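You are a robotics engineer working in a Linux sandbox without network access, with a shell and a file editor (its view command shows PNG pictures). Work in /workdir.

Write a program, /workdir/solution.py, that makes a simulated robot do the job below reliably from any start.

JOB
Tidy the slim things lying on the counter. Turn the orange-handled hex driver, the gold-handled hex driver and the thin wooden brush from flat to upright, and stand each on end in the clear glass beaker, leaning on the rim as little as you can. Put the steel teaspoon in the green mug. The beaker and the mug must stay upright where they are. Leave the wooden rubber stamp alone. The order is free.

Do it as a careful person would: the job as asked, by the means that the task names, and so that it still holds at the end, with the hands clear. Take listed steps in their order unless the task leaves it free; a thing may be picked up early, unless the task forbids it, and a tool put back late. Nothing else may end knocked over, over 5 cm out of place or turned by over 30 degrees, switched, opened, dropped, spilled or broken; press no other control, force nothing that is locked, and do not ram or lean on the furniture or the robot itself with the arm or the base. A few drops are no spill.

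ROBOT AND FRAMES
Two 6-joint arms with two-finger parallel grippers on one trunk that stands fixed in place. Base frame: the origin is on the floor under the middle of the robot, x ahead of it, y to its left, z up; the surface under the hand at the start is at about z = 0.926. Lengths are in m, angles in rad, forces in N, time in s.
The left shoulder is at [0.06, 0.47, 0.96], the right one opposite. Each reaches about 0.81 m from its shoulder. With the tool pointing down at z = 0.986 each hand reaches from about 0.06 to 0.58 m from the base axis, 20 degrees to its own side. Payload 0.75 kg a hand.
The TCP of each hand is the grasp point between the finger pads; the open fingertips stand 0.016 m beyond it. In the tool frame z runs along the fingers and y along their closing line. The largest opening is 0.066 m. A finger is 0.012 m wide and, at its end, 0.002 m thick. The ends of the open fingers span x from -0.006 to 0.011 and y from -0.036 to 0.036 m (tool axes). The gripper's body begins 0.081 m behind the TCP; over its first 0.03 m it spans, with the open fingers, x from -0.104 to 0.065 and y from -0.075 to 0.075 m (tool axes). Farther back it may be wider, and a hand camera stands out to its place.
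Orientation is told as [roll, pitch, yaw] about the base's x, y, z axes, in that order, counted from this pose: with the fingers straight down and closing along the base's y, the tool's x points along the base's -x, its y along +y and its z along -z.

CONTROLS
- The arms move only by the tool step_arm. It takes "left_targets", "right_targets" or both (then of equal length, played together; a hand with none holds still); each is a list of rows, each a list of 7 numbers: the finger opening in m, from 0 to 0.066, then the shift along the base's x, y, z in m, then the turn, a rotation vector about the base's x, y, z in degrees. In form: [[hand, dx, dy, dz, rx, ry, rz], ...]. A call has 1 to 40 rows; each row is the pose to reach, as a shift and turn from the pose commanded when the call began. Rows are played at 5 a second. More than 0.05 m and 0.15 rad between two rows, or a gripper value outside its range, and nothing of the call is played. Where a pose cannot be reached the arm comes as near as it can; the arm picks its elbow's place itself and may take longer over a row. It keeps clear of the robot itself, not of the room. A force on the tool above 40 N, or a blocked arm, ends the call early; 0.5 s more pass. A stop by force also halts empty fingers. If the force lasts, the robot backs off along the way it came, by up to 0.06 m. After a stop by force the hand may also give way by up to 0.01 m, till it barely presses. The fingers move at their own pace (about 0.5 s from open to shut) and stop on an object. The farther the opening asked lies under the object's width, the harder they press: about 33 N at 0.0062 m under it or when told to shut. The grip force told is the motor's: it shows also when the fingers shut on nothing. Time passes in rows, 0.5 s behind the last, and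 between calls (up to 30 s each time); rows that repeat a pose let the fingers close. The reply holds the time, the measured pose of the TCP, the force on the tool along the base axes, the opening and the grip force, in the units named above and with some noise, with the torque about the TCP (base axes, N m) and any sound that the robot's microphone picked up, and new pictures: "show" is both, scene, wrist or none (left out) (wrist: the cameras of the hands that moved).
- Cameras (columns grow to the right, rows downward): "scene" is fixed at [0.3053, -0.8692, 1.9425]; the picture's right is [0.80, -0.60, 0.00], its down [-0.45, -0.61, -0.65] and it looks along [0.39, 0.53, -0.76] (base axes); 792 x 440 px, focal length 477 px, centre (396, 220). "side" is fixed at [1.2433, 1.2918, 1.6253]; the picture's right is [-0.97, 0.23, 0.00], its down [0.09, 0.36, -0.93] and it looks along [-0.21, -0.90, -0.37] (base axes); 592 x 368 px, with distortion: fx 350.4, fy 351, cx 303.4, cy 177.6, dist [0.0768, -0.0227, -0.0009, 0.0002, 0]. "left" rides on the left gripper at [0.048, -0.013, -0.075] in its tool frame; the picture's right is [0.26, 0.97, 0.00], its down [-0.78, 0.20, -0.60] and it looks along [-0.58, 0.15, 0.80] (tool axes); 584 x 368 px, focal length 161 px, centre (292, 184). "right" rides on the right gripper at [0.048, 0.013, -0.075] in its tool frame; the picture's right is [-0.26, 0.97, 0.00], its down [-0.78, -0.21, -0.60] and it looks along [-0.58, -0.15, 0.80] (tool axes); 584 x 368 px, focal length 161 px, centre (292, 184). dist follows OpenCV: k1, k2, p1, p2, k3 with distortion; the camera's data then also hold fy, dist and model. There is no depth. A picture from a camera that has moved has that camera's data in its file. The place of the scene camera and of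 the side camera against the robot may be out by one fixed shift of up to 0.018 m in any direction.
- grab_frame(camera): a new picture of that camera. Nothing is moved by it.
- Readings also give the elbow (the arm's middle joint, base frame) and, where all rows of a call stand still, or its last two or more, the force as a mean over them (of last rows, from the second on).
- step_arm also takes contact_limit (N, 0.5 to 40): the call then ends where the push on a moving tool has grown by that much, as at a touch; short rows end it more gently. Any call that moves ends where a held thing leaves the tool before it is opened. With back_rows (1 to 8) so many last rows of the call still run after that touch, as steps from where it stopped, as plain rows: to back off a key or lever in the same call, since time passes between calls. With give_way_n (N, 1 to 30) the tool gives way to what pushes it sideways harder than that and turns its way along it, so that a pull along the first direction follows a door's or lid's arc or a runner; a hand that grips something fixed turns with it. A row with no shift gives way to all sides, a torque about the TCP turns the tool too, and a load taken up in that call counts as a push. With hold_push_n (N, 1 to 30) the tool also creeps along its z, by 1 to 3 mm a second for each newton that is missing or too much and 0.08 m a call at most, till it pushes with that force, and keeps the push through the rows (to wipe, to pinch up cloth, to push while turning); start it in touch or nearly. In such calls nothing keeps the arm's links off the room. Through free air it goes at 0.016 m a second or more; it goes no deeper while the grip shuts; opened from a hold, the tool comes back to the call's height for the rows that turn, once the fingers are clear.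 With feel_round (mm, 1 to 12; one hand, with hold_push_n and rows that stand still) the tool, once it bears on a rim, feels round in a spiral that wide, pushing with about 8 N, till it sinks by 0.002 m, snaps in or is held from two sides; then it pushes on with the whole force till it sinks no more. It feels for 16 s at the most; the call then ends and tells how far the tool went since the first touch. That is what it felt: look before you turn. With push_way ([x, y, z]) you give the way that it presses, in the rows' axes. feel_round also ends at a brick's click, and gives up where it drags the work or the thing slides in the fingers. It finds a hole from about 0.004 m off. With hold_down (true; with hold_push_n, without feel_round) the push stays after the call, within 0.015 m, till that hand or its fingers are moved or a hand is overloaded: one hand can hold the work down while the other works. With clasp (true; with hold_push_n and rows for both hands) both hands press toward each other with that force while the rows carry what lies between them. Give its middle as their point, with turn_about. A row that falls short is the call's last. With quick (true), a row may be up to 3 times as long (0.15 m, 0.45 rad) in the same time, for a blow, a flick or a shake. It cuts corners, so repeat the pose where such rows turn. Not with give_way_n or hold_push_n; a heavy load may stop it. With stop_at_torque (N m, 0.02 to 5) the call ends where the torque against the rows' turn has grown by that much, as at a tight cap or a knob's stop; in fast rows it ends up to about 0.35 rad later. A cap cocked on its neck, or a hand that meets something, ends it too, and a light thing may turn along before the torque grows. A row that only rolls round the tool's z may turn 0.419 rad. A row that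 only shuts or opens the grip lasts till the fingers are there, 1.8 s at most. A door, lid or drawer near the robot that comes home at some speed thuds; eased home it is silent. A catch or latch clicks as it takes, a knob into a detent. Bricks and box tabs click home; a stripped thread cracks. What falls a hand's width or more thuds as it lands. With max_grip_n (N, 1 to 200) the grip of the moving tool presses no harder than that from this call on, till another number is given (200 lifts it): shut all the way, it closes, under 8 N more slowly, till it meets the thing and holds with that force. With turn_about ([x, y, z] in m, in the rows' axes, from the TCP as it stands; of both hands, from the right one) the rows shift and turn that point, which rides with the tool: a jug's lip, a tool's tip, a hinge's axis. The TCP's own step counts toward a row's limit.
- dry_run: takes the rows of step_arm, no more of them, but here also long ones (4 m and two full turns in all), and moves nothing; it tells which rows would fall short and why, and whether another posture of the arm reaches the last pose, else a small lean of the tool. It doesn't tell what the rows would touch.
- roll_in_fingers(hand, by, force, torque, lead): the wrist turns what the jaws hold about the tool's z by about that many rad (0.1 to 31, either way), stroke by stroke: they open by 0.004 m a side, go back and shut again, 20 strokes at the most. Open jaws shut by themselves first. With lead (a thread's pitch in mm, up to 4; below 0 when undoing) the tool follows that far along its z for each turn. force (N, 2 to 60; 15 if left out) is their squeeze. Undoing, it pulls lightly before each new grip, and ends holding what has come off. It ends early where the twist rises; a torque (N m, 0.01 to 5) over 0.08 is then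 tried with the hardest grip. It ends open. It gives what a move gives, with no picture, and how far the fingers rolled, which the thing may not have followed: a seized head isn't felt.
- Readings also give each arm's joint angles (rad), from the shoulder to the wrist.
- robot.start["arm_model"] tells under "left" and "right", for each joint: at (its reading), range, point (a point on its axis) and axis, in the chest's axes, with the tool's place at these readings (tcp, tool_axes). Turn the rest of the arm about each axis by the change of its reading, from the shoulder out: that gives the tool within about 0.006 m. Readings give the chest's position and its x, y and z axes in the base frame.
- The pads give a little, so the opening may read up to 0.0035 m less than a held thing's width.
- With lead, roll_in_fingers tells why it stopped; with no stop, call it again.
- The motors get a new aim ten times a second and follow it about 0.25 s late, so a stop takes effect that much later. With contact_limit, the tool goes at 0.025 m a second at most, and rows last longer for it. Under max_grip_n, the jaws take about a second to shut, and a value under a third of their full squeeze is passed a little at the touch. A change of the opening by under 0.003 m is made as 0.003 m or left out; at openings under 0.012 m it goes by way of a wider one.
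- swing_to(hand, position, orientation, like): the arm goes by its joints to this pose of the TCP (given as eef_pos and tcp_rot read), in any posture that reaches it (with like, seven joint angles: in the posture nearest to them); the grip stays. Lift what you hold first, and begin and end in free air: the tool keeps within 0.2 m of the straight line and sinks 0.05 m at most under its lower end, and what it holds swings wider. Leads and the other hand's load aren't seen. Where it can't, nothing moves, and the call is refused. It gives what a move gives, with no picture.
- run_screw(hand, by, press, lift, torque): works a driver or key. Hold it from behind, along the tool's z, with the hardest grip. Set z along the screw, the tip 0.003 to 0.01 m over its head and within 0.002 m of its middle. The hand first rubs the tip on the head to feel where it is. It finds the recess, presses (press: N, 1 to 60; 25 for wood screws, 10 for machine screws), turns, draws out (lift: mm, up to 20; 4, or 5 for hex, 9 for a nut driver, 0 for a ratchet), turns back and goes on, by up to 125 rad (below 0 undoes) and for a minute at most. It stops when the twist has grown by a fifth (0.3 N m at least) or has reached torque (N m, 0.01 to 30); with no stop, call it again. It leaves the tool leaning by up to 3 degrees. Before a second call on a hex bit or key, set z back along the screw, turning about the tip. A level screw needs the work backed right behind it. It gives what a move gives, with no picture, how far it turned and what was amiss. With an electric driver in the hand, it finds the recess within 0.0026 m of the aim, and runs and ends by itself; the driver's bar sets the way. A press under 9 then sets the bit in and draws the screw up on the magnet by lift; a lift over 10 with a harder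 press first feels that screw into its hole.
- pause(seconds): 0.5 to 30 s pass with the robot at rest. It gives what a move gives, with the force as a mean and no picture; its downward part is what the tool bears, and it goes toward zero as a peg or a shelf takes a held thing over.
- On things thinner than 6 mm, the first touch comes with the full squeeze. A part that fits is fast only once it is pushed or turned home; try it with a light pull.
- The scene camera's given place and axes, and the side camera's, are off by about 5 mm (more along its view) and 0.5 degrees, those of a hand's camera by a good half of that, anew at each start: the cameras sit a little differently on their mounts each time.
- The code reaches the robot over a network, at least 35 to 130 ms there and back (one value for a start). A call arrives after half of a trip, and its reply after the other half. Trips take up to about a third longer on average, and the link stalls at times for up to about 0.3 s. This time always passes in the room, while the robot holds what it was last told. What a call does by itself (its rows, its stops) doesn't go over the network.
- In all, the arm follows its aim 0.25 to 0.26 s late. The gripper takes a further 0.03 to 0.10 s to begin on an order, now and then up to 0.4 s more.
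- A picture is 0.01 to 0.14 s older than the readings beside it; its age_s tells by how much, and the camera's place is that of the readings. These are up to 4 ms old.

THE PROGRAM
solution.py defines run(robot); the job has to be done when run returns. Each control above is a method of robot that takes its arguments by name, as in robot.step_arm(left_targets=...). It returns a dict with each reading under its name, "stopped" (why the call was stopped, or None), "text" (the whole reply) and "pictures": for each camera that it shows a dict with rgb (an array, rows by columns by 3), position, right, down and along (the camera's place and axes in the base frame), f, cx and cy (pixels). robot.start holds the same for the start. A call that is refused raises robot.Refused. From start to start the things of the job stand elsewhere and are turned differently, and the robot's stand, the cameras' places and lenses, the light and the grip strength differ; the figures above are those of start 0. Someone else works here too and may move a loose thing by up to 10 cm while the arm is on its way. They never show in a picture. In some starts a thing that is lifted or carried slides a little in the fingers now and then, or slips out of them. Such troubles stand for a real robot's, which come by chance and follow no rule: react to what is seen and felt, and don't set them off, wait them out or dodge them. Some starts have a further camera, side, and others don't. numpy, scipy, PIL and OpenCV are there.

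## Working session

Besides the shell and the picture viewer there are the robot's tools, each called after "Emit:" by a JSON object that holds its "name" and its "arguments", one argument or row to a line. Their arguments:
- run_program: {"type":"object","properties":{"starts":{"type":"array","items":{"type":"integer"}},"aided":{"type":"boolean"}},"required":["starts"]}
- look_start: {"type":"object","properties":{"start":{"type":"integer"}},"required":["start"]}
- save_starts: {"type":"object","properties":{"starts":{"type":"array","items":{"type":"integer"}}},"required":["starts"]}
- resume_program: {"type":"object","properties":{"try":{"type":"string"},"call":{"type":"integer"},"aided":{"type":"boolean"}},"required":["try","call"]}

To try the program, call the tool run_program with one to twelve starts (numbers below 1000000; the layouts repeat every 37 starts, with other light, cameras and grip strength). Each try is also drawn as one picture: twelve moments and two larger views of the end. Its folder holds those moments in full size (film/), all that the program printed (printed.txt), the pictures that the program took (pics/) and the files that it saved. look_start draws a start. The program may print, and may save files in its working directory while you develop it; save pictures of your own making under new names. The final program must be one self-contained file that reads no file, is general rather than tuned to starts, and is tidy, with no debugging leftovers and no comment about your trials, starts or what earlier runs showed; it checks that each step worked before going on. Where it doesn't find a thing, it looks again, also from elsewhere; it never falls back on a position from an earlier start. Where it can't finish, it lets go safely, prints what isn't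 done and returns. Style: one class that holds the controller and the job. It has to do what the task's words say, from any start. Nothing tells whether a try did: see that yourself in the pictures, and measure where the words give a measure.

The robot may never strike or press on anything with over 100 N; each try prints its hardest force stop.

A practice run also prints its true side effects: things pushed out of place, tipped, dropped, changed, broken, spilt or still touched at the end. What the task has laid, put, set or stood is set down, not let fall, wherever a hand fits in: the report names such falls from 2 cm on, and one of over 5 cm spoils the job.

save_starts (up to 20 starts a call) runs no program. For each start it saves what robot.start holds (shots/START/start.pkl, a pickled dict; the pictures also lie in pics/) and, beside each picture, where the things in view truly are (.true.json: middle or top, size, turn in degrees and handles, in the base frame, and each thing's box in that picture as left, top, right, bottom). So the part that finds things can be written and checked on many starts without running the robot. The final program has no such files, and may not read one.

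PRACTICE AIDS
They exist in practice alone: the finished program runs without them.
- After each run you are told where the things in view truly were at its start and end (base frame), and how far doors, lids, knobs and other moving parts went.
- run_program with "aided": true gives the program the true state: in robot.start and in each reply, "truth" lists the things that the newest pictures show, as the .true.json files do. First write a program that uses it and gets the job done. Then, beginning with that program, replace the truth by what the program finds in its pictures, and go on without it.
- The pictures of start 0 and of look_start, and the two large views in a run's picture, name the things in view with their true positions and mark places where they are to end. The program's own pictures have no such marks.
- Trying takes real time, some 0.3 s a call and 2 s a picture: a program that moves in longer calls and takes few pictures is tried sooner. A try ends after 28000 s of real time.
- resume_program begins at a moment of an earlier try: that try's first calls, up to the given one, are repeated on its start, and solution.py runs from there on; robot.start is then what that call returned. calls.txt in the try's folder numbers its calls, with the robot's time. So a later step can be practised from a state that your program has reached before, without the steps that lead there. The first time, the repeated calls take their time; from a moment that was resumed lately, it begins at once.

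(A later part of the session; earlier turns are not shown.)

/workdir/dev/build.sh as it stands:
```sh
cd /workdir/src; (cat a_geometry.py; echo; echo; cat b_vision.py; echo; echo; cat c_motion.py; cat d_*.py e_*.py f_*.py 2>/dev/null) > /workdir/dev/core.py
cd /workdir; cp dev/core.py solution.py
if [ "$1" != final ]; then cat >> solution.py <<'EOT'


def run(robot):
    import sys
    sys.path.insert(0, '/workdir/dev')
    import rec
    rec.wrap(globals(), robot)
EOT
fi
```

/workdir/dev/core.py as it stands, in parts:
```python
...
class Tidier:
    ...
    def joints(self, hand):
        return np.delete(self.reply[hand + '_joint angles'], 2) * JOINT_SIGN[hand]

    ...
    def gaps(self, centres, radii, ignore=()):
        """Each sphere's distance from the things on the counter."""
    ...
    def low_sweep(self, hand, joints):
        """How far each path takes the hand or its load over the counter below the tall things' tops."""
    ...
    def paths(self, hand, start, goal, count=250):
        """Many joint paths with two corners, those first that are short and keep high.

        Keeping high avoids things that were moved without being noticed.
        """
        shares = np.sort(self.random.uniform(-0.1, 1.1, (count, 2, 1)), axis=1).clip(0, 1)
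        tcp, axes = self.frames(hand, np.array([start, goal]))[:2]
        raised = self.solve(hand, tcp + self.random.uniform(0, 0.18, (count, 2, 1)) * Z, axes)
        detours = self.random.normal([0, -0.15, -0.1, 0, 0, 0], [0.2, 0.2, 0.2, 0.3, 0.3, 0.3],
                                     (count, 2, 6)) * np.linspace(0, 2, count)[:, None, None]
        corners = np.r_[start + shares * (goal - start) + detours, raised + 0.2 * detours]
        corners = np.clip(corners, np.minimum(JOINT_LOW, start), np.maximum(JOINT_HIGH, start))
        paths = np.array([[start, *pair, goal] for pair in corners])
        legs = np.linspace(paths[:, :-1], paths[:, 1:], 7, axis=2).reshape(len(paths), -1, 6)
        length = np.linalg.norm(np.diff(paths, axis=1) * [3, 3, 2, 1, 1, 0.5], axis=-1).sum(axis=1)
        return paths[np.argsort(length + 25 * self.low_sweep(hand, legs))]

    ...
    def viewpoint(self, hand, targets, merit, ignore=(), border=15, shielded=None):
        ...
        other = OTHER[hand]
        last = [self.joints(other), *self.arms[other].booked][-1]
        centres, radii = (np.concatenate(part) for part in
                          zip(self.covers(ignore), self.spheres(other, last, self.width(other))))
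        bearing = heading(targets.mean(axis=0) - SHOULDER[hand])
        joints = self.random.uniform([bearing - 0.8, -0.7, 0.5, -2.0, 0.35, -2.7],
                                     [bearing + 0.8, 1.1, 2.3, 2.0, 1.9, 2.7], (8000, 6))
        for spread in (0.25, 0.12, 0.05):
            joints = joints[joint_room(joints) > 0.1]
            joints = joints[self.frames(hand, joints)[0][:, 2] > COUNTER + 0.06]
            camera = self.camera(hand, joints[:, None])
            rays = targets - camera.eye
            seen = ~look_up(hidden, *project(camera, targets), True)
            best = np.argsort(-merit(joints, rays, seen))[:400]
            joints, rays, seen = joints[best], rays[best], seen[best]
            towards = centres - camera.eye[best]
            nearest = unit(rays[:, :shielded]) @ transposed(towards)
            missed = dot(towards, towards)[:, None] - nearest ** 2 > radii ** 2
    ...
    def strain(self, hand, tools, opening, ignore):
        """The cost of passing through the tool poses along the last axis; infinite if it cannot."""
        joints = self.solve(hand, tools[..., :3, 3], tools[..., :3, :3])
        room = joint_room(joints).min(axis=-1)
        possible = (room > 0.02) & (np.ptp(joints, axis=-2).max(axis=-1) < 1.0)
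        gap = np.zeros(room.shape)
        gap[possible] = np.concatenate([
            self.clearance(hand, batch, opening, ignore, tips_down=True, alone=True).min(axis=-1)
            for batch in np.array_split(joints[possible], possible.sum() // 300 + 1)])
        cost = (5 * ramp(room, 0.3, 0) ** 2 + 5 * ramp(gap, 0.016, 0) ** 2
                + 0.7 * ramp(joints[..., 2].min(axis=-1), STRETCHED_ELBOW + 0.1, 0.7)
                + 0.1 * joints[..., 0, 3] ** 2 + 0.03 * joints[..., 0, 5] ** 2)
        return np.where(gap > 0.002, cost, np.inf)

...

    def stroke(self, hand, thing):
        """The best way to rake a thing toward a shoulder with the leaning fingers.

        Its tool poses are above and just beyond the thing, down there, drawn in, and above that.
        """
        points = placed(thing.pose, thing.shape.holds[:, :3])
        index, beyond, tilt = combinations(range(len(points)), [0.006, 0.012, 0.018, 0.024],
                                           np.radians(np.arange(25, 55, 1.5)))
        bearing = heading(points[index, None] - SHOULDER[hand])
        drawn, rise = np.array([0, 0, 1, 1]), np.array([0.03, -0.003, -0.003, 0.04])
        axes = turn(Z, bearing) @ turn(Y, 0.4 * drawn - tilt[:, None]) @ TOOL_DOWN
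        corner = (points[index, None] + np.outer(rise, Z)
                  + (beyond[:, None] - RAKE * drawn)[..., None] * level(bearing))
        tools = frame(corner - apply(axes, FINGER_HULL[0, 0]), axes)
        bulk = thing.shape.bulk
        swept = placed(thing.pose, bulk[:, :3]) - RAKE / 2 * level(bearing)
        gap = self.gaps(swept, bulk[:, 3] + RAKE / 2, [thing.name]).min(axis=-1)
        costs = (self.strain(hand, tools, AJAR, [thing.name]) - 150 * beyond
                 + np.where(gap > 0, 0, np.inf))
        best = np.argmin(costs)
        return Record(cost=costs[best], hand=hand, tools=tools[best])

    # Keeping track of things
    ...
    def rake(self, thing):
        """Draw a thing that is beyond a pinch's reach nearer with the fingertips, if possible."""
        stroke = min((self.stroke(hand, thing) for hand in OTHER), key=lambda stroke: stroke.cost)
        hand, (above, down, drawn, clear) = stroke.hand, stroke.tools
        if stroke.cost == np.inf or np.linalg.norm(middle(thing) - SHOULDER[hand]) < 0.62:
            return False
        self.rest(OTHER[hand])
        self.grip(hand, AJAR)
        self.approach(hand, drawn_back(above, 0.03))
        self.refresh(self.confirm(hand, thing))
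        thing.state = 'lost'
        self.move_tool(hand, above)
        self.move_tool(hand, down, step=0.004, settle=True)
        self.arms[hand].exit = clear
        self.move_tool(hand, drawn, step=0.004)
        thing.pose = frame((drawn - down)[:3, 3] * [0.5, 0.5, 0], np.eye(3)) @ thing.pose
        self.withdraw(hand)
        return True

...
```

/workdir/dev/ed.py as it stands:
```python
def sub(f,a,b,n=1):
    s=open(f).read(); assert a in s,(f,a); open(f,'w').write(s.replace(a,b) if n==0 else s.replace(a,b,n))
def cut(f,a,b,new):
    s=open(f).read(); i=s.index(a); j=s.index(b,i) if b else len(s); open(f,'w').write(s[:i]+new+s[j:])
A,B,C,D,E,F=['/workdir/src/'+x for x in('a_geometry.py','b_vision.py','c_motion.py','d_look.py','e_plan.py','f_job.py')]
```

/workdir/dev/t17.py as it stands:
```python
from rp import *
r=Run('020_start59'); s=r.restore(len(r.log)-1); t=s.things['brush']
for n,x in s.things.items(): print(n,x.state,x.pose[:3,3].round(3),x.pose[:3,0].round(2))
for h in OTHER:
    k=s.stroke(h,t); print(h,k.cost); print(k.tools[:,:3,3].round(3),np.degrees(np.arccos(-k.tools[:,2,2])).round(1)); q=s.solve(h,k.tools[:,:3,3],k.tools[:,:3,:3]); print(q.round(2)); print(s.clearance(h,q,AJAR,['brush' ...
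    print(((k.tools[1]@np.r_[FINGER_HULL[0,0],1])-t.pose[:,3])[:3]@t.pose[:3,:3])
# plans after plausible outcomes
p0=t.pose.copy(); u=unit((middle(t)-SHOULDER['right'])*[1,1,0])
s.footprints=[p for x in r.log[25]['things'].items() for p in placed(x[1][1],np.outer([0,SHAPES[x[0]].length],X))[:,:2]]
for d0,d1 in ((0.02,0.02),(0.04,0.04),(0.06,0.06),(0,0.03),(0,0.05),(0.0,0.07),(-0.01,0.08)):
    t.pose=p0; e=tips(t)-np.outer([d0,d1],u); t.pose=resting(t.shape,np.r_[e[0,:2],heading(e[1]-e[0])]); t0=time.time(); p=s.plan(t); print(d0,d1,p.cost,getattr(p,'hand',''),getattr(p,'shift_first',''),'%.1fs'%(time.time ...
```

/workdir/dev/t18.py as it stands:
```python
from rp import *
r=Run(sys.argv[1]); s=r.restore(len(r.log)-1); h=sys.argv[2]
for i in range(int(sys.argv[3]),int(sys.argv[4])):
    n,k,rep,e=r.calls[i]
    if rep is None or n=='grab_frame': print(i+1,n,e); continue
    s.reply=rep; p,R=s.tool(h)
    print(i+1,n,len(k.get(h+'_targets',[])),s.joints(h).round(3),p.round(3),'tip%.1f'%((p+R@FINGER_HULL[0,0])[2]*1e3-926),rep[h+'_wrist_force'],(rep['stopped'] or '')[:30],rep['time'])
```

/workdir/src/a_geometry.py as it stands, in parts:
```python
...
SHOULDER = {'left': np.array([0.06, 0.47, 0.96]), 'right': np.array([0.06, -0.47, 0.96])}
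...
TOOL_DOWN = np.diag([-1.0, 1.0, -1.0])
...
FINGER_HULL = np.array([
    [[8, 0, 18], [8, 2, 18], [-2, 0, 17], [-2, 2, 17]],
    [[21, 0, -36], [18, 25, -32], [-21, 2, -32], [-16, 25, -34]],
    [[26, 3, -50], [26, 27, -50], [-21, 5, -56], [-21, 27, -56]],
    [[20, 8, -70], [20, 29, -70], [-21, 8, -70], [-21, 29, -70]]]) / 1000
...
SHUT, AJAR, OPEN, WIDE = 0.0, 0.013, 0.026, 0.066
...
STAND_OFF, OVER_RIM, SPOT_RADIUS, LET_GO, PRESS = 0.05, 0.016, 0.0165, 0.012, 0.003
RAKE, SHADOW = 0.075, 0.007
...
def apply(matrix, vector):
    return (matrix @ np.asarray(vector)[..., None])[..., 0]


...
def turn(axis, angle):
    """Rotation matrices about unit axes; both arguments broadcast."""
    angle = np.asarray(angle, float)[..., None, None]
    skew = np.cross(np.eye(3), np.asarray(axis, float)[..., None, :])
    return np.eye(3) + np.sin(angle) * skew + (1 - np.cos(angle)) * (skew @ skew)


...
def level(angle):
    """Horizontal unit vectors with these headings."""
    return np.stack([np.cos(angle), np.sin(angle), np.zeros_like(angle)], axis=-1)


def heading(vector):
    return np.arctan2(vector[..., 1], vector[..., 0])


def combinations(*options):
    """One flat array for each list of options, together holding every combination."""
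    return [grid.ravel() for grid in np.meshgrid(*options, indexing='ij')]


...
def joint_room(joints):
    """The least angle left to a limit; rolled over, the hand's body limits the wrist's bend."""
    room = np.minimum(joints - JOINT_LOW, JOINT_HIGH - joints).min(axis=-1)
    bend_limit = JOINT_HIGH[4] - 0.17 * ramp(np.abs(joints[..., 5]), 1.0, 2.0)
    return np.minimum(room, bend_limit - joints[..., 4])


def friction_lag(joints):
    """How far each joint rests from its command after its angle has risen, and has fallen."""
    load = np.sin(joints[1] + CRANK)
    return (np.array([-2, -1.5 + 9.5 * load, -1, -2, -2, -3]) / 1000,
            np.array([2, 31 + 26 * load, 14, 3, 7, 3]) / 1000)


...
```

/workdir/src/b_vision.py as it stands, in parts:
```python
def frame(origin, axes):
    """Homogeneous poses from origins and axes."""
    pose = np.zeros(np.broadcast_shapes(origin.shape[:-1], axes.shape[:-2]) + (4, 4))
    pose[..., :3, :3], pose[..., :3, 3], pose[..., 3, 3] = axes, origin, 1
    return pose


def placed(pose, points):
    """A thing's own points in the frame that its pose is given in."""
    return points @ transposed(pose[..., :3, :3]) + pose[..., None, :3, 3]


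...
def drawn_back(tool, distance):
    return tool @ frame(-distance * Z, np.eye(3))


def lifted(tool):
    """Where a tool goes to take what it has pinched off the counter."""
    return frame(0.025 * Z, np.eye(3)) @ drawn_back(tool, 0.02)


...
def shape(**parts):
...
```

```bash
cd /workdir; cat > /tmp/e.py <<'EOF'
from ed import *
sub(A,'''def friction_lag(joints):''','''def overreached(joints):
    """Whether the arm is so stretched and low that its friction would read as a blow."""
    return (joints[..., 1] > 0.78) & (joints[..., 2] < 0.64)


def friction_lag(joints):''')
sub(E,'''        possible = (room > 0.02) & (np.ptp(joints, axis=-2).max(axis=-1) < 1.0)
''','''        possible = ((room > 0.02) & ~overreached(joints).any(axis=-1)
                    & (np.ptp(joints, axis=-2).max(axis=-1) < 1.0))
''')
sub(C,'''        return paths[np.argsort(length + 25 * self.low_sweep(hand, legs))]''',
'''        return paths[np.argsort(length + 25 * self.low_sweep(hand, legs) + overreached(legs).sum(1))]''')
sub(C,'''            joints = joints[joint_room(joints) > 0.1]
''','''            joints = joints[(joint_room(joints) > 0.1) & ~overreached(joints)]
''')
cut(E,"    def stroke(self, hand, thing):",None,'''    def stroke(self, hand, thing):
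        """The best way to rake a thing toward a shoulder with the undersides of the leaning fingers.

        Its tool poses have the fingertips just beyond the thing, down there, and drawn in.
        """
        points = placed(thing.pose, thing.shape.holds[:, :3])
        index, beyond, tilt = combinations(range(len(points)), np.arange(0.012, 0.03, 0.002),
                                           np.radians(np.arange(25, 56)))
        bearing = heading(points[index, None] - SHOULDER[hand])
        drawn, rise = np.array([0, 0, 1]), np.array([0.005, -0.004, -0.004])
        axes = turn(Z, bearing) @ turn(Y, 0.35 * drawn - tilt[:, None]) @ TOOL_DOWN
        corner = (points[index, None] + np.outer(rise, Z)
                  + (beyond[:, None] - RAKE * drawn)[..., None] * level(bearing))
        tools = frame(corner - apply(axes, FINGER_HULL[0, 0]), axes)
        bulk = thing.shape.bulk
        swept = placed(thing.pose, bulk[:, :3]) - RAKE / 2 * level(bearing)
        gap = self.gaps(swept, bulk[:, 3] + RAKE / 2, [thing.name]).min(axis=-1)
        costs = self.strain(hand, tools, AJAR, [thing.name]) - 400 * beyond
        costs[gap < 0] = np.inf
        best = np.argmin(costs)
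        return Record(cost=costs[best], hand=hand, tools=tools[best])
''')
sub(F,"(above, down, drawn, clear) = stroke.hand","(above, down, drawn) = stroke.hand")
sub(F,"drawn_back(above, 0.03))","drawn_back(above, STAND_OFF))")
sub(F,"self.arms[hand].exit = clear","self.arms[hand].exit = lifted(drawn)")
EOF
PYTHONPATH=dev python /tmp/e.py; sh dev/build.sh; OMP_NUM_THREADS=1 python dev/t17.py | tail -18; cat dev/t8.py
```

```text
[-0.05477799 -0.05585539 -0.04036856]
[ 0.13317148  0.00636719 -0.004     ]
right -5.013889735344679
[[ 0.761 -0.222  0.954]
 [ 0.761 -0.222  0.945]
 [ 0.696 -0.245  0.947]] [53.  53.  32.9]
[[0.32 0.96 0.64 0.06 0.61 0.  ]
 [0.32 0.96 0.66 0.06 0.59 0.  ]
 [0.32 0.83 0.75 0.06 0.98 0.  ]]
[0.0147497  0.0057497  0.02051743]
[ 0.12065494  0.01986204 -0.004     ]
0.02 0.02 inf   0.4s
0.04 0.04 14.028424370896051 right True 0.5s
0.06 0.06 11.908351267935252 right True 0.7s
0 0.03 13.94062028527504 right True 0.6s
0 0.05 11.864723395244527 right True 0.7s
0.0 0.07 11.0336145652143 right True 0.6s
-0.01 0.08 9.224689712028173 right True 0.7s
from off import *
import mock
np.set_printoptions(suppress=True,linewidth=200)
def world(n):
    m=mock.Mock(n); s=Tidier(m); T=truths(m.start['truth']); s.surveyed=True
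    for k,p in T.items():
        name={'d0':'orange driver','d1':'gold driver'}.get(k,k)
        if name in s.things:
            t=s.things[name]; t.pose=resting(t.shape,p); t.state='lying' if t.shape.length else 'standing'
            s.footprints.extend(placed(t.pose,np.outer([0,t.shape.length],X))[:,:2])
    for t in s.things.values():
        if t.pose is None: t.state='missing'
    return s
def show(p):
    if not np.isfinite(p.cost): return 'NONE'
    R=p.pinch.tool[:3,:3]
    return '%s %.1f s%.0f p%.0f r%.0f%s'%(p.hand[0],p.cost,p.pinch.along*1e3,np.degrees(np.arcsin(-R[0,2])),np.degrees(np.arctan2(R[1,2],-R[2,2])),('' if R[0,0]<0 else ' flip')+(' k%.0f'%np.degrees(np.arcsin(R[0,1])))*p.shift_first)
if __name__=='__main__':
  for n in map(int,sys.argv[1:]) if len(sys.argv)>1 else range(37):
    s=world(n); o=[]; t0=time.time()
    for name in ORDER:
        t=s.things[name]
        if t.pose is None: o.append('?'); continue
        p=s.plan(t); o.append(show(p))
        for _ in range(3):
          if np.isfinite(p.cost) and p.shift_first:
            b=s.berths(t); c=s.laying(p.hand,t,p.pinch,b)[1]+s.onward_costs(t,b); t.pose=b[np.argmin(c)]; p=s.plan(t); o[-1]+=' then '+show(p)[:5]
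        hand=p.hand if np.isfinite(p.cost) else 'right'
        t.pose=s.upright(t,s.spot(t,hand),0.); t.state='standing'
        if name=='spoon':
            d=level(s.random.uniform(0,7)); t.pose[:3,3]-=0.015*d; t.pose[:3,:3]=turn(np.cross(Z,d),0.52)@t.pose[:3,:3]
    print(n,' | '.join(x if 'then' in x or x=='NONE' else x[:5] for x in o),'%.0fs'%(time.time()-t0),flush=True)
```

```bash
cd /workdir; cp dev/t8.out dev/t8_old.out; OMP_NUM_THREADS=1 python dev/t8.py > dev/t8.out; cat dev/t8.out | cut -c1-200 | grep -E "NONE|then.*then|[12][0-9]\.[0-9] s"
```

```text
2 l 3.7 s60 p-10 r0 k0 then l 0.5 | l 0.3 | r 2.3 | r 5.1 s70 p-10 r0 k0 then r 2.1 4s
8 l 2.9 | l 6.3 | r 5.4 s70 p-20 r0 k0 then l 1.4 | r 6.3 s70 p-30 r0 k0 then r 2.6 6s
10 l 0.3 | l 0.6 | r 27.9 s123 p-0 r15 k0 then l 14. then l 0.9 | r 5.0 s70 p-0 r0 k0 then r 2.1 5s
11 l 0.3 | l 0.3 | r 12.3 s70 p-10 r-7 k0 then r 2.2 | r 2.9 2s
12 l 3.7 s60 p-20 r-7 k0 then l 0.3 | l 1.4 | r 4.0 s70 p-10 r0 k0 then r 1.0 | r 2.1 3s
13 l 2.7 | l 1.4 | r 6.6 s123 p-0 r-7 flip k0 then l 1.5 | r 6.1 s70 p-30 r-7 flip k0 then r 2.2 5s
16 l 0.8 | l 1.1 | r 5.5 s123 p-20 r0 k0 then r 1.3 | r 5.1 s70 p-10 r0 k0 then r 2.1 3s
17 l 2.0 | l 4.6 s60 p-20 r7 k0 then l 0.9 | r 1.2 | r 5.0 s70 p-10 r0 k0 then r 2.1 4s
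22 l 5.0 | l 2.2 | NONE | r 7.6 s70 p24 r20 flip k-25 then r 2.2 3s
26 r 7.0 | l 4.9 s60 p-20 r0 k0 then r 0.6 | r 5.8 s70 p-18 r9 k-25 then r 0.9 | r 3.2 6s
30 l 0.4 | l 0.8 | l 9.3 s40 p-36 r-20 k25 then l 0.8 | r 5.9 s70 p-10 r-15 flip k0 then r 2.2 4s
```

Emit:
{"name": "resume_program", "arguments": {
  "try": "020_start59",
  "call": 276
}}

```text
start 59: the program ran to its end; ended at 680 s after 142 calls; force stops 0; side effects: none; picture: runs/022_start59/film.png
truly, at the start (base frame, m): hex driver middle [0.499, 0.163, 0.934], turned -134.0 degrees; lab beaker middle [0.647, 0.049, 0.973], turned -57.0 degrees; phone stand middle [1.978, -0.392, 0.936], turned -38.0 degrees; hex driver middle [0.523, 0.305, 0.934], turned 46.0 degrees; lacquer brush middle [0.736, -0.181, 0.931], turned -77.0 degrees; teaspoon middle [0.655, -0.247, 0.933], turned 93.0 degrees; mug middle [0.596, -0.07, 0.973], turned -17.0 degrees
truly, at the end (base frame, m): hex driver middle [0.65, 0.029, 1.012], turned -105.0 degrees; lab beaker middle [0.647, 0.049, 0.973], turned -57.0 degrees; phone stand middle [1.978, -0.392, 0.936], turned -38.0 degrees; hex driver middle [0.663, 0.059, 1.012], turned 151.0 degrees; lacquer brush middle [0.637, 0.057, 1.01], turned -16.0 degrees; teaspoon middle [0.602, -0.059, 0.998], turned -172.0 degrees; mug middle [0.596, -0.07, 0.973], turned -17.0 degrees
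leans [('ora', 'stand', 1.8), ('gol', 'stand', 1.1), ('bru', 'stand', 0.4), ('spo', 'insid', 0.2)]
```

```bash
cd /workdir; cut -c1-180 runs/022_start59/trace.txt | head -40;  python dev/t18.py 022_start59 right 2 20
```

```text
2 grip right 0.013 0.0133 tipz 281.4
4 #1 locate brush True [1. 1.] [ 0.7212 -0.1058  0.9315] [ 0.219 -0.976  0.   ]
5 glide right [ 0.761 -0.222  0.954] err [-0.1  1.1  0.3] [-0.2 -0.2  0.4] tipz 15.4 F [-12.3, -4.0, 1.0]
7 glide right [ 0.761 -0.222  0.945] err [0.5 0.7 2.3] [ 0.1 -0.3 -0. ] tipz 8.5 F [-33.4, -10.3, -1.6]
11 glide right [ 0.696 -0.245  0.947] err [-0.  -1.6  0.9] [-0.3 -0.2  0. ] tipz 5.9 F [16.7, 5.8, -2.4]
12 glide right [ 0.686 -0.248  0.989] err [-0.7  1.1  3. ] [0.1 0.  0.1] tipz 49.8 F [-6.7, -1.1, -9.1]
21 #3 locate brush True [0.99 0.95] [ 0.6738 -0.1266  0.9315] [ 0.052 -0.999  0.   ]
23 #5 locate brush True [0.98 0.91] [ 0.6739 -0.1252  0.9315] [ 0.051 -0.999  0.   ]
23 plan brush right 10.9 s123 p36 r20  shift
25 grip left 0.066 0.066 tipz 277.2
26 grip right 0.0343 0.0343 tipz 126.9
30 #7 locate brush True [0.83 1.   0.83 1.  ] [ 0.6734 -0.1247  0.9315] [ 0.054 -0.999  0.   ]
32 glide right [ 0.671 -0.27   0.956] err [1.5 0.8 1.3] [-0.2 -0.4 -0.2] tipz 19.8 F [-29.9, -3.3, -4.5]
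33 #9 locate brush True [0.86 1.   0.86 1.  ] [ 0.6735 -0.1248  0.9315] [ 0.055 -0.998  0.   ]
34 grip right 0.0343 0.0343 tipz 20.2
37 glide right [ 0.675 -0.26   0.943] err [-0.9  0.5 -0.5] [-0.1  0.3  0.1] tipz 5.7 F [10.4, 1.7, -4.6]
40 glide right [ 0.676 -0.258  0.937] err [ 2.1 -1.7  2.8] [-0.  -0.5 -0.1] tipz 3.0 F [-31.7, -7.3, 2.2]
41 grip right 0.0 0.0129 tipz 2.5
42 glide right [ 0.671 -0.27   0.981] err [ 0.1 -0.4 -1.3] [-0.3 -0.2 -0.1] tipz 42.2 F [2.3, 0.7, -8.6]
75 glide right [0.41  0.099 0.948] err [ 0.1 -0.2 -2.8] [ 0.   0.2 -0.2] tipz 8.1 F [22.1, 26.9, 1.0]
77 glide right [0.41  0.105 0.94 ] err [1.2 1.6 2.3] [ 0.2 -0.6  0.1] tipz 5.5 F [-18.5, -24.0, -0.3]
79 grip right 0.0247 0.0248 tipz 5.5
82 glide right [0.411 0.076 0.981] err [ 0.6 -0.7 -0.9] [-0.2 -0.2 -0. ] tipz 43.1 F [19.9, 24.0, -0.1]
83 #12 locate brush True [0.85 0.95 0.99 0.95] [0.4119 0.2465 0.9315] [-0.002 -1.     0.   ]
83 plan brush left 1.0 s123 p7 r0  
85 grip right 0.066 0.0658 tipz 281.6
86 grip left 0.026 0.026 tipz 278.6
88 #14 locate brush True [0.91 0.68] [0.4134 0.2434 0.9315] [-0.006 -1.     0.   ]
90 glide left [0.413 0.114 0.963] err [ 0.2 -0.6 -0.7] [-0.1 -0.1  0. ] tipz 19.8 F [-16.7, 16.8, -5.6]
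91 #16 locate brush True [0.88 0.59 0.84 0.68] [0.4136 0.2433 0.9315] [-0.005 -1.     0.   ]
92 grip left 0.024 0.0229 tipz 19.3
94 glide left [0.413 0.115 0.947] err [-0.4  1.  -3.1] [ 0.2 -0.  -0. ] tipz 1.5 F [-3.8, 3.7, 2.4]
96 glide left [0.413 0.116 0.94 ] err [ 0.4 -0.7  2.2] [-0.3 -0.4 -0.1] tipz -0.2 F [3.6, -5.0, 13.0]
97 grip left 0.0 0.0127 tipz -0.2
98 glide left [0.413 0.113 0.988] err [ 0.2 -0.3  0.3] [-0.2 -0.2 -0.1] tipz 45.8 F [-15.4, 18.4, -7.2]
119 #19 locate beaker False [0.45 0.3  0.45 0.3 ] [0.6534 0.0496 0.926 ] [1. 0. 0.]
119 #20 locate beaker True [0.62 0.75 0.62 0.75] [0.6538 0.0493 0.926 ] [1. 0. 0.]
119 #21 measure brush True [0.52 0.97 0.8  0.98] tip in thing [120.6  -2.4  -3.8] pitch 9.1 yaw 0.5 foot [-77.8  26.3 108.6] lean [-1.5  0.9]
121 glide left [0.627 0.059 1.162] err [ 0.7  0.6 -0.4] [0. 0. 0.] tipz 230.2 F [-17.7, 17.4, -5.7]
123 #24 locate beaker False [0.39 0.32 0.39 0.32] [0.6538 0.0493 0.926 ] [1. 0. 0.]
3 step_arm 24 [0.319 0.719 1.004 0.058 0.499 0.007] [ 0.722 -0.236  0.981] tip37.4 [-6.2, -3.3, 2.0]  513.5
4 grab_frame None
5 step_arm 9 [ 0.321  0.962  0.639  0.063  0.613 -0.009] [ 0.761 -0.221  0.954] tip10.8 [-12.3, -4.0, 1.0]  516.4
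6 swing_to 0 [0.321 0.962 0.667 0.058 0.576 0.002] [ 0.761 -0.221  0.947] tip3.9 [16.2, 5.1, 9.0]  517.2
7 step_arm 2 [0.321 0.965 0.658 0.058 0.588 0.003] [ 0.761 -0.221  0.947] tip3.9 [-33.4, -10.3, -1.6]  518.2
8 swing_to 0 [ 0.319  0.906  0.717  0.056  0.695 -0.003] [ 0.742 -0.23   0.947] tip2.9 [33.7, 11.9, -0.7]  519.1
9 swing_to 0 [0.319 0.869 0.742 0.052 0.803 0.   ] [ 0.724 -0.236  0.947] tip2.6 [33.7, 11.1, 0.3]  520.0
10 swing_to 0 [0.319 0.836 0.757 0.052 0.93  0.   ] [ 0.704 -0.243  0.948] tip2.7 [32.8, 10.7, 0.2]  520.9
11 swing_to 0 [0.319 0.826 0.761 0.051 0.977 0.002] [ 0.696 -0.246  0.948] tip2.4 [16.7, 5.8, -2.4]  521.7
12 step_arm 10 [0.321 0.766 0.726 0.059 1.073 0.003] [ 0.685 -0.247  0.992] tip46.3 [-6.7, -1.1, -9.1]  524.3
13 swing_to 0 [0.319 0.733 0.737 0.065 1.063 0.112] [ 0.684 -0.248  1.01 ] tip64.8 [26.9, 9.0, 2.1]  525.6
14 swing_to 0 [0.318 0.689 0.759 0.065 1.056 0.236] [ 0.681 -0.25   1.031] tip85.7 [34.1, 11.0, 8.0]  526.5
15 swing_to 0 [0.316 0.654 0.766 0.063 1.056 0.353] [ 0.678 -0.252  1.051] tip106.0 [31.2, 10.8, 6.9]  527.3
16 swing_to 0 [0.314 0.613 0.785 0.066 1.044 0.466] [ 0.674 -0.254  1.071] tip126.6 [32.2, 11.2, 9.1]  528.2
17 swing_to 0 [0.335 0.559 0.846 0.063 1.023 0.728] [ 0.662 -0.245  1.082] tip139.0 [31.5, 9.2, 10.9]  529.1
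18 swing_to 0 [0.353 0.545 0.867 0.058 1.018 0.862] [ 0.655 -0.236  1.083] tip140.1 [29.7, 9.7, 8.0]  530.0
19 swing_to 0 [0.37  0.527 0.895 0.056 1.014 0.997] [ 0.647 -0.228  1.083] tip140.6 [30.1, 10.8, 10.1]  530.9
20 step_arm 10 [ 0.314  0.428  1.018 -0.016  1.045  1.962] [ 0.634 -0.283  1.089] tip149.7 [18.1, 5.4, 1.8]  533.4
```

View /workdir/runs/022_start59/film.png

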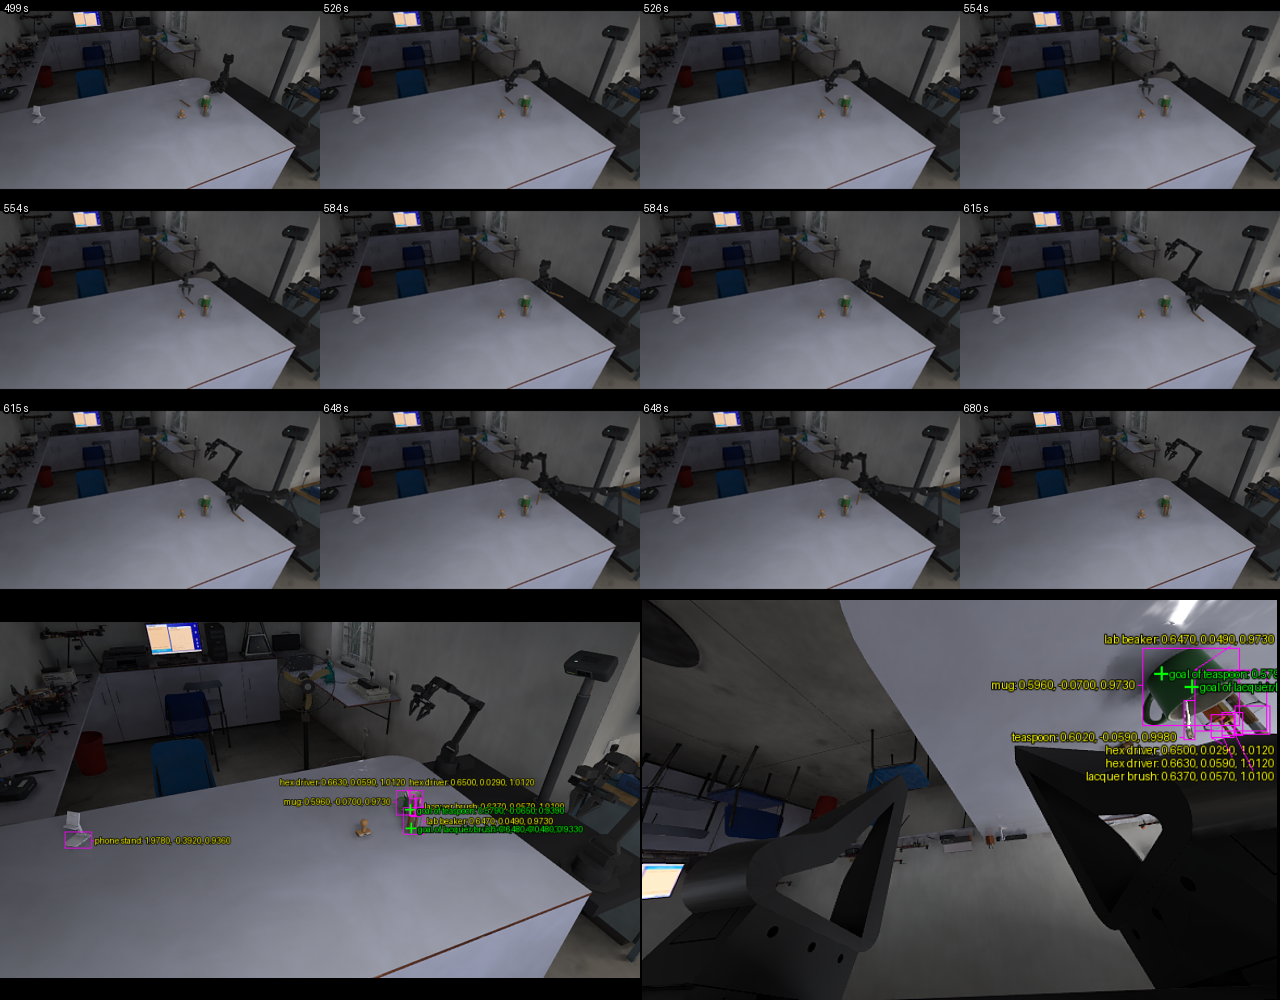

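```bash
cd /workdir; grep -E "beaker|measure|inspect|PRINT|plan" runs/020_start58/trace.txt | cut -c1-175 | head -90
```

```text
21 #7 locate beaker True [0.74 3.49] [ 0.6148 -0.0341  0.926 ] [1. 0. 0.]
49 #18 locate beaker True [0.88 6.54] [ 0.6077 -0.04    0.926 ] [1. 0. 0.]
49 plan orange driver left 7.1 s60 p-36 r-20  shift
76 plan orange driver right 1.4 s122 p22 r7  
97 #37 locate beaker True [0.67 0.89 0.68 0.89] [ 0.6102 -0.0432  0.926 ] [1. 0. 0.]
97 #38 measure orange driver True [0.96 1.28] tip in thing [119.4   0.2  -5.9] pitch 22.8 yaw -0.1 foot [-29.  -59.6 109.4] lean [-0.4 -0.2]
101 #41 locate beaker True [0.79 0.69] [ 0.6103 -0.0432  0.926 ] [1. 0. 0.]
101 #42 measure orange driver True [0.99 1.28] tip in thing [120.3  -0.3  -7. ] pitch 22.4 yaw -0.3 foot [ 13.8  -7.2 108.2] lean [0.4 0.4]
107 #45 locate beaker True [0.55 0.99 0.55 0.99] [ 0.6103 -0.043   0.926 ] [1. 0. 0.]
107 #46 measure orange driver True [0.94 1.28] tip in thing [118.8  -0.2  -6.5] pitch 22.5 yaw -0.1 foot [16.4 -6.4 58.8] lean [-0.3  0.2]
111 #49 locate beaker False [0.41 1.69 0.5  1.6 ] [ 0.6103 -0.043   0.926 ] [1. 0. 0.]
111 #50 locate beaker True [0.74 0.8 ] [ 0.6117 -0.0445  0.926 ] [1. 0. 0.]
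111 #51 measure orange driver True [0.76 1.12 0.76 1.12] tip in thing [118.4  -0.7  -6.4] pitch 22.7 yaw -0.6 foot [12.5 -3.3 15.8] lean [ 0.7 -0.6]
115 #54 locate beaker False [0.41 1.58 0.43 1.59] [ 0.6117 -0.0445  0.926 ] [1. 0. 0.]
115 #55 locate beaker True [0.84 0.8 ] [ 0.6127 -0.0455  0.926 ] [1. 0. 0.]
115 #56 measure orange driver True [0.74 1.11 0.74 1.11] tip in thing [ 1.185e+02 -1.000e-01 -6.400e+00] pitch 22.6 yaw -0.7 foot [14.6 -5.5 17.7] lean [ 0.1 -0. ]
118 #59 locate beaker True [0.49 1.68 0.49 1.68] [ 0.6135 -0.046   0.926 ] [1. 0. 0.]
118 #60 measure orange driver True [0.73 1.08 0.78 1.08] tip in thing [118.8   0.2  -6.3] pitch 22.2 yaw -0.9 foot [15.4 -5.1  8.7] lean [ 0.2 -0.6]
123 #63 inspect orange driver True [0.77 1.46] foot [15.4 -5.5  8.8] lean [ 0.4 -0.6]
123 plan gold driver left 3.0 s122 p-0 r15  
144 PRINT gold driver: it has slipped out of the fingers
161 plan gold driver left 3.1 s122 p-0 r15  
168 PRINT gold driver: it is not where it was
175 plan gold driver left 2.4 s122 p-0 r7  
201 #86 locate beaker True [0.71 0.57 0.71 0.57] [ 0.6108 -0.0431  0.926 ] [1. 0. 0.]
201 #87 measure gold driver True [0.89 1.21 0.89 1.21] tip in thing [123.8   0.3  -9.7] pitch -2.0 yaw 0.2 foot [-71.8  40.8 102.2] lean [ 2.1 -0.9]
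205 #90 locate beaker True [0.68 0.61 0.68 0.61] [ 0.6104 -0.0432  0.926 ] [1. 0. 0.]
205 #91 measure gold driver True [0.95 1.21] tip in thing [124.5   0.8 -10.1] pitch -2.0 yaw 0.9 foot [ -4.4  13.2 116.3] lean [-0.4  1.4]
210 #94 locate beaker True [0.65 0.61 0.65 0.61] [ 0.6104 -0.043   0.926 ] [1. 0. 0.]
210 #95 measure gold driver True [0.92 1.21] tip in thing [124.1  -0.2 -10. ] pitch -2.0 yaw 0.8 foot [ -3.1  16.9 110.4] lean [ 0.  -0.1]
217 #98 locate beaker True [0.63 0.61 0.63 0.61] [ 0.6105 -0.0429  0.926 ] [1. 0. 0.]
217 #99 measure gold driver True [0.86 1.11 0.86 1.11] tip in thing [123.8  -0.   -9.9] pitch -1.8 yaw 0.4 foot [-1.4 17.5 63.5] lean [-0.5  0.3]
221 #102 locate beaker False [0.41 1.46 0.52 0.56] [ 0.6105 -0.0429  0.926 ] [1. 0. 0.]
221 #103 locate beaker True [0.74 0.85] [ 0.6106 -0.043   0.926 ] [1. 0. 0.]
221 #104 measure gold driver True [0.77 0.92 0.77 0.92] tip in thing [123.8  -0.6 -10. ] pitch -2.0 yaw 0.5 foot [-4.4 17.4 15.6] lean [ 0.3 -0.4]
224 #107 locate beaker False [0.33 1.51 0.34 1.51] [ 0.6106 -0.043   0.926 ] [1. 0. 0.]
224 #108 locate beaker True [0.71 0.85 0.71 0.85] [ 0.6106 -0.0433  0.926 ] [1. 0. 0.]
224 #109 measure gold driver True [0.77 0.89 0.78 0.89] tip in thing [124.3   0.9 -10.3] pitch -1.9 yaw 0.6 foot [-3.2 15.9  5.3] lean [0.  0.4]
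229 #112 inspect orange driver True [0.79 1.3 ] foot [ 15.8 -11.8   8.2] lean [1.3 0.9]
229 #113 inspect gold driver True [0.85 1.25] foot [-2.8 17.   5.6] lean [0.2 0. ]
229 plan brush right 1.7 s123 p7 r0  
246 PRINT brush: it has slipped out of the fingers
255 plan brush right 2.4 s123 p-0 r7  
283 #128 locate beaker True [0.56 0.31 0.59 0.34] [ 0.6111 -0.0433  0.926 ] [1. 0. 0.]
283 #129 measure brush True [0.95 0.89] tip in thing [125.8  -0.2  -7. ] pitch -0.6 yaw -0.4 foot [-33.8 -82.1 102.3] lean [0.9 0.3]
287 #132 locate beaker False [0.44 0.31 0.44 0.31] [ 0.6111 -0.0433  0.926 ] [1. 0. 0.]
287 #133 locate beaker True [0.54 0.55 0.54 0.55] [ 0.611  -0.0428  0.926 ] [1. 0. 0.]
287 #134 measure brush True [0.9  1.03 0.98 1.13] tip in thing [124.5   0.5  -9.8] pitch 1.4 yaw -1.2 foot [-12.1  -7.9 110.4] lean [ 0.1 -2.1]
291 #137 locate beaker True [0.55 0.31 0.52 0.31] [ 0.6111 -0.0428  0.926 ] [1. 0. 0.]
291 #138 measure brush True [1.   1.14] tip in thing [ 1.236e+02 -1.000e-01 -9.200e+00] pitch 1.2 yaw -1.1 foot [-14.5  -9.3 113.8] lean [0.2 0.1]
295 #141 locate beaker False [0.33 0.31 0.33 0.31] [ 0.6111 -0.0428  0.926 ] [1. 0. 0.]
295 #142 locate beaker False [0.41 0.55 0.41 0.55] [ 0.6111 -0.0428  0.926 ] [1. 0. 0.]
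295 #143 measure brush True [0.93 0.84] tip in thing [126.1   0.2  -8.1] pitch -0.2 yaw -0.8 foot [-11.  -14.3  53.7] lean [-0.1  1.7]
299 #146 locate beaker False [0.29 0.31 0.3  0.31] [ 0.6111 -0.0428  0.926 ] [1. 0. 0.]
299 #147 locate beaker False [0.36 0.55 0.36 0.55] [ 0.6111 -0.0428  0.926 ] [1. 0. 0.]
299 #148 measure brush True [0.99 0.95] tip in thing [125.9   0.5  -8. ] pitch 0.1 yaw -1.1 foot [-12.2  -9.4  59.3] lean [ 0.  -0.3]
303 #151 locate beaker False [0.39 1.11 0.39 1.11] [ 0.6111 -0.0428  0.926 ] [1. 0. 0.]
303 #152 locate beaker False [0.45 0.55 0.44 0.55] [ 0.6111 -0.0428  0.926 ] [1. 0. 0.]
303 #153 measure brush True [0.95 0.78] tip in thing [128.1   0.9  -7.9] pitch -0.3 yaw -1.2 foot [-13.3  -9.7  18.7] lean [-0.2  0.1]
306 #156 locate beaker False [0.36 1.11 0.33 1.06] [ 0.6111 -0.0428  0.926 ] [1. 0. 0.]
306 #157 locate beaker False [0.36 0.55 0.37 0.55] [ 0.6111 -0.0428  0.926 ] [1. 0. 0.]
306 #158 measure brush True [0.86 0.76 0.86 0.76] tip in thing [128.4   1.   -7.8] pitch -0.8 yaw -1.2 foot [-11.8 -11.6   8.7] lean [-0.2  0.2]
311 #161 inspect orange driver True [0.83 0.54] foot [ 16.6 -12.2   8. ] lean [0.7 0.4]
311 #162 inspect gold driver True [0.6  0.61 0.6  0.85] foot [-3.3 16.7  5.6] lean [0.5 0.1]
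311 #163 inspect brush True [0.85 1.16] foot [-10.  -12.    8.3] lean [ 0.7 -0.1]
311 plan spoon right 4.2 s108 p7 r0  
342 #171 measure spoon False [0.22 0.62 0.24 0.7 ] tip in thing [107.6  -0.   -6.4] pitch 7.0 yaw -0.0 foot [ 10.6 -70.9 106.8] lean [0.1 0.7]
```

```bash
cd /workdir; python dev/t18.py 020_start58 right 96 122;  OMP_NUM_THREADS=1 python dev/rp.py 020_start58 150 45 50 55 59 2>&1 | tail -3
```

```text
97 grab_frame None
98 step_arm 14 [ 0.539  0.637  0.684  0.506  0.778 -0.599] [ 0.62  -0.057  1.162] tip221.4 [-23.4, -13.2, -10.5]  222.1
99 step_arm 2 [ 0.541  0.644  0.667  0.499  0.782 -0.59 ] [ 0.621 -0.056  1.164] tip223.4 [-25.1, -14.5, -11.6]  223.2
100 grab_frame None
101 grab_frame None
102 swing_to 0 [ 0.541  0.618  0.785  0.55   0.702 -0.667] [ 0.621 -0.056  1.143] tip202.2 [27.5, 15.9, 7.8]  224.5
103 swing_to 0 [ 0.541  0.607  0.876  0.618  0.634 -0.745] [ 0.622 -0.055  1.122] tip181.6 [27.2, 16.0, 5.9]  225.4
104 step_arm 3 [ 0.541  0.6    0.92   0.653  0.602 -0.787] [ 0.621 -0.055  1.113] tip172.5 [25.4, 13.8, 4.8]  226.7
105 step_arm 2 [ 0.539  0.6    0.922  0.668  0.602 -0.801] [ 0.621 -0.055  1.113] tip172.6 [24.2, 14.2, 4.8]  227.7
106 grab_frame None
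107 grab_frame None
108 step_arm 9 [ 0.538  0.602  1.058  0.826  0.501 -0.983] [ 0.622 -0.057  1.071] tip130.3 [4.2, 1.0, 5.5]  230.7
109 step_arm 2 [ 0.539  0.604  1.058  0.831  0.501 -0.976] [ 0.621 -0.056  1.07 ] tip129.2 [-8.3, -6.6, -1.2]  231.7
110 grab_frame None
111 grab_frame None
112 step_arm 3 [ 0.536  0.604  1.051  0.805  0.511 -0.974] [ 0.622 -0.058  1.07 ] tip129.5 [-19.0, -9.6, -4.7]  233.7
113 step_arm 2 [ 0.536  0.604  1.051  0.82   0.506 -0.981] [ 0.623 -0.058  1.072] tip131.2 [-11.1, -5.6, 0.5]  234.7
114 grab_frame None
115 grab_frame None
116 step_arm 5 [ 0.534  0.606  1.086  0.899  0.471 -1.059] [ 0.624 -0.059  1.063] tip122.5 [11.4, 6.1, 10.1]  237.0
117 grab_frame None
118 grab_frame None
119 step_arm 2 [ 0.532  0.606  1.089  0.915  0.468 -1.072] [ 0.625 -0.059  1.063] tip122.5 [9.2, 5.4, 8.2]  238.6
120 step_arm 2 [ 0.532  0.606  1.093  0.908  0.468 -1.072] [ 0.624 -0.06   1.06 ] tip120.1 [-1.8, -1.3, 3.2]  239.8
121 step_arm 11 [ 0.501  0.424  1.328  1.038  0.459 -1.22 ] [ 0.594 -0.096  1.082] tip141.5 [19.5, 10.9, -0.2]  242.7
122 grab_frame None
```

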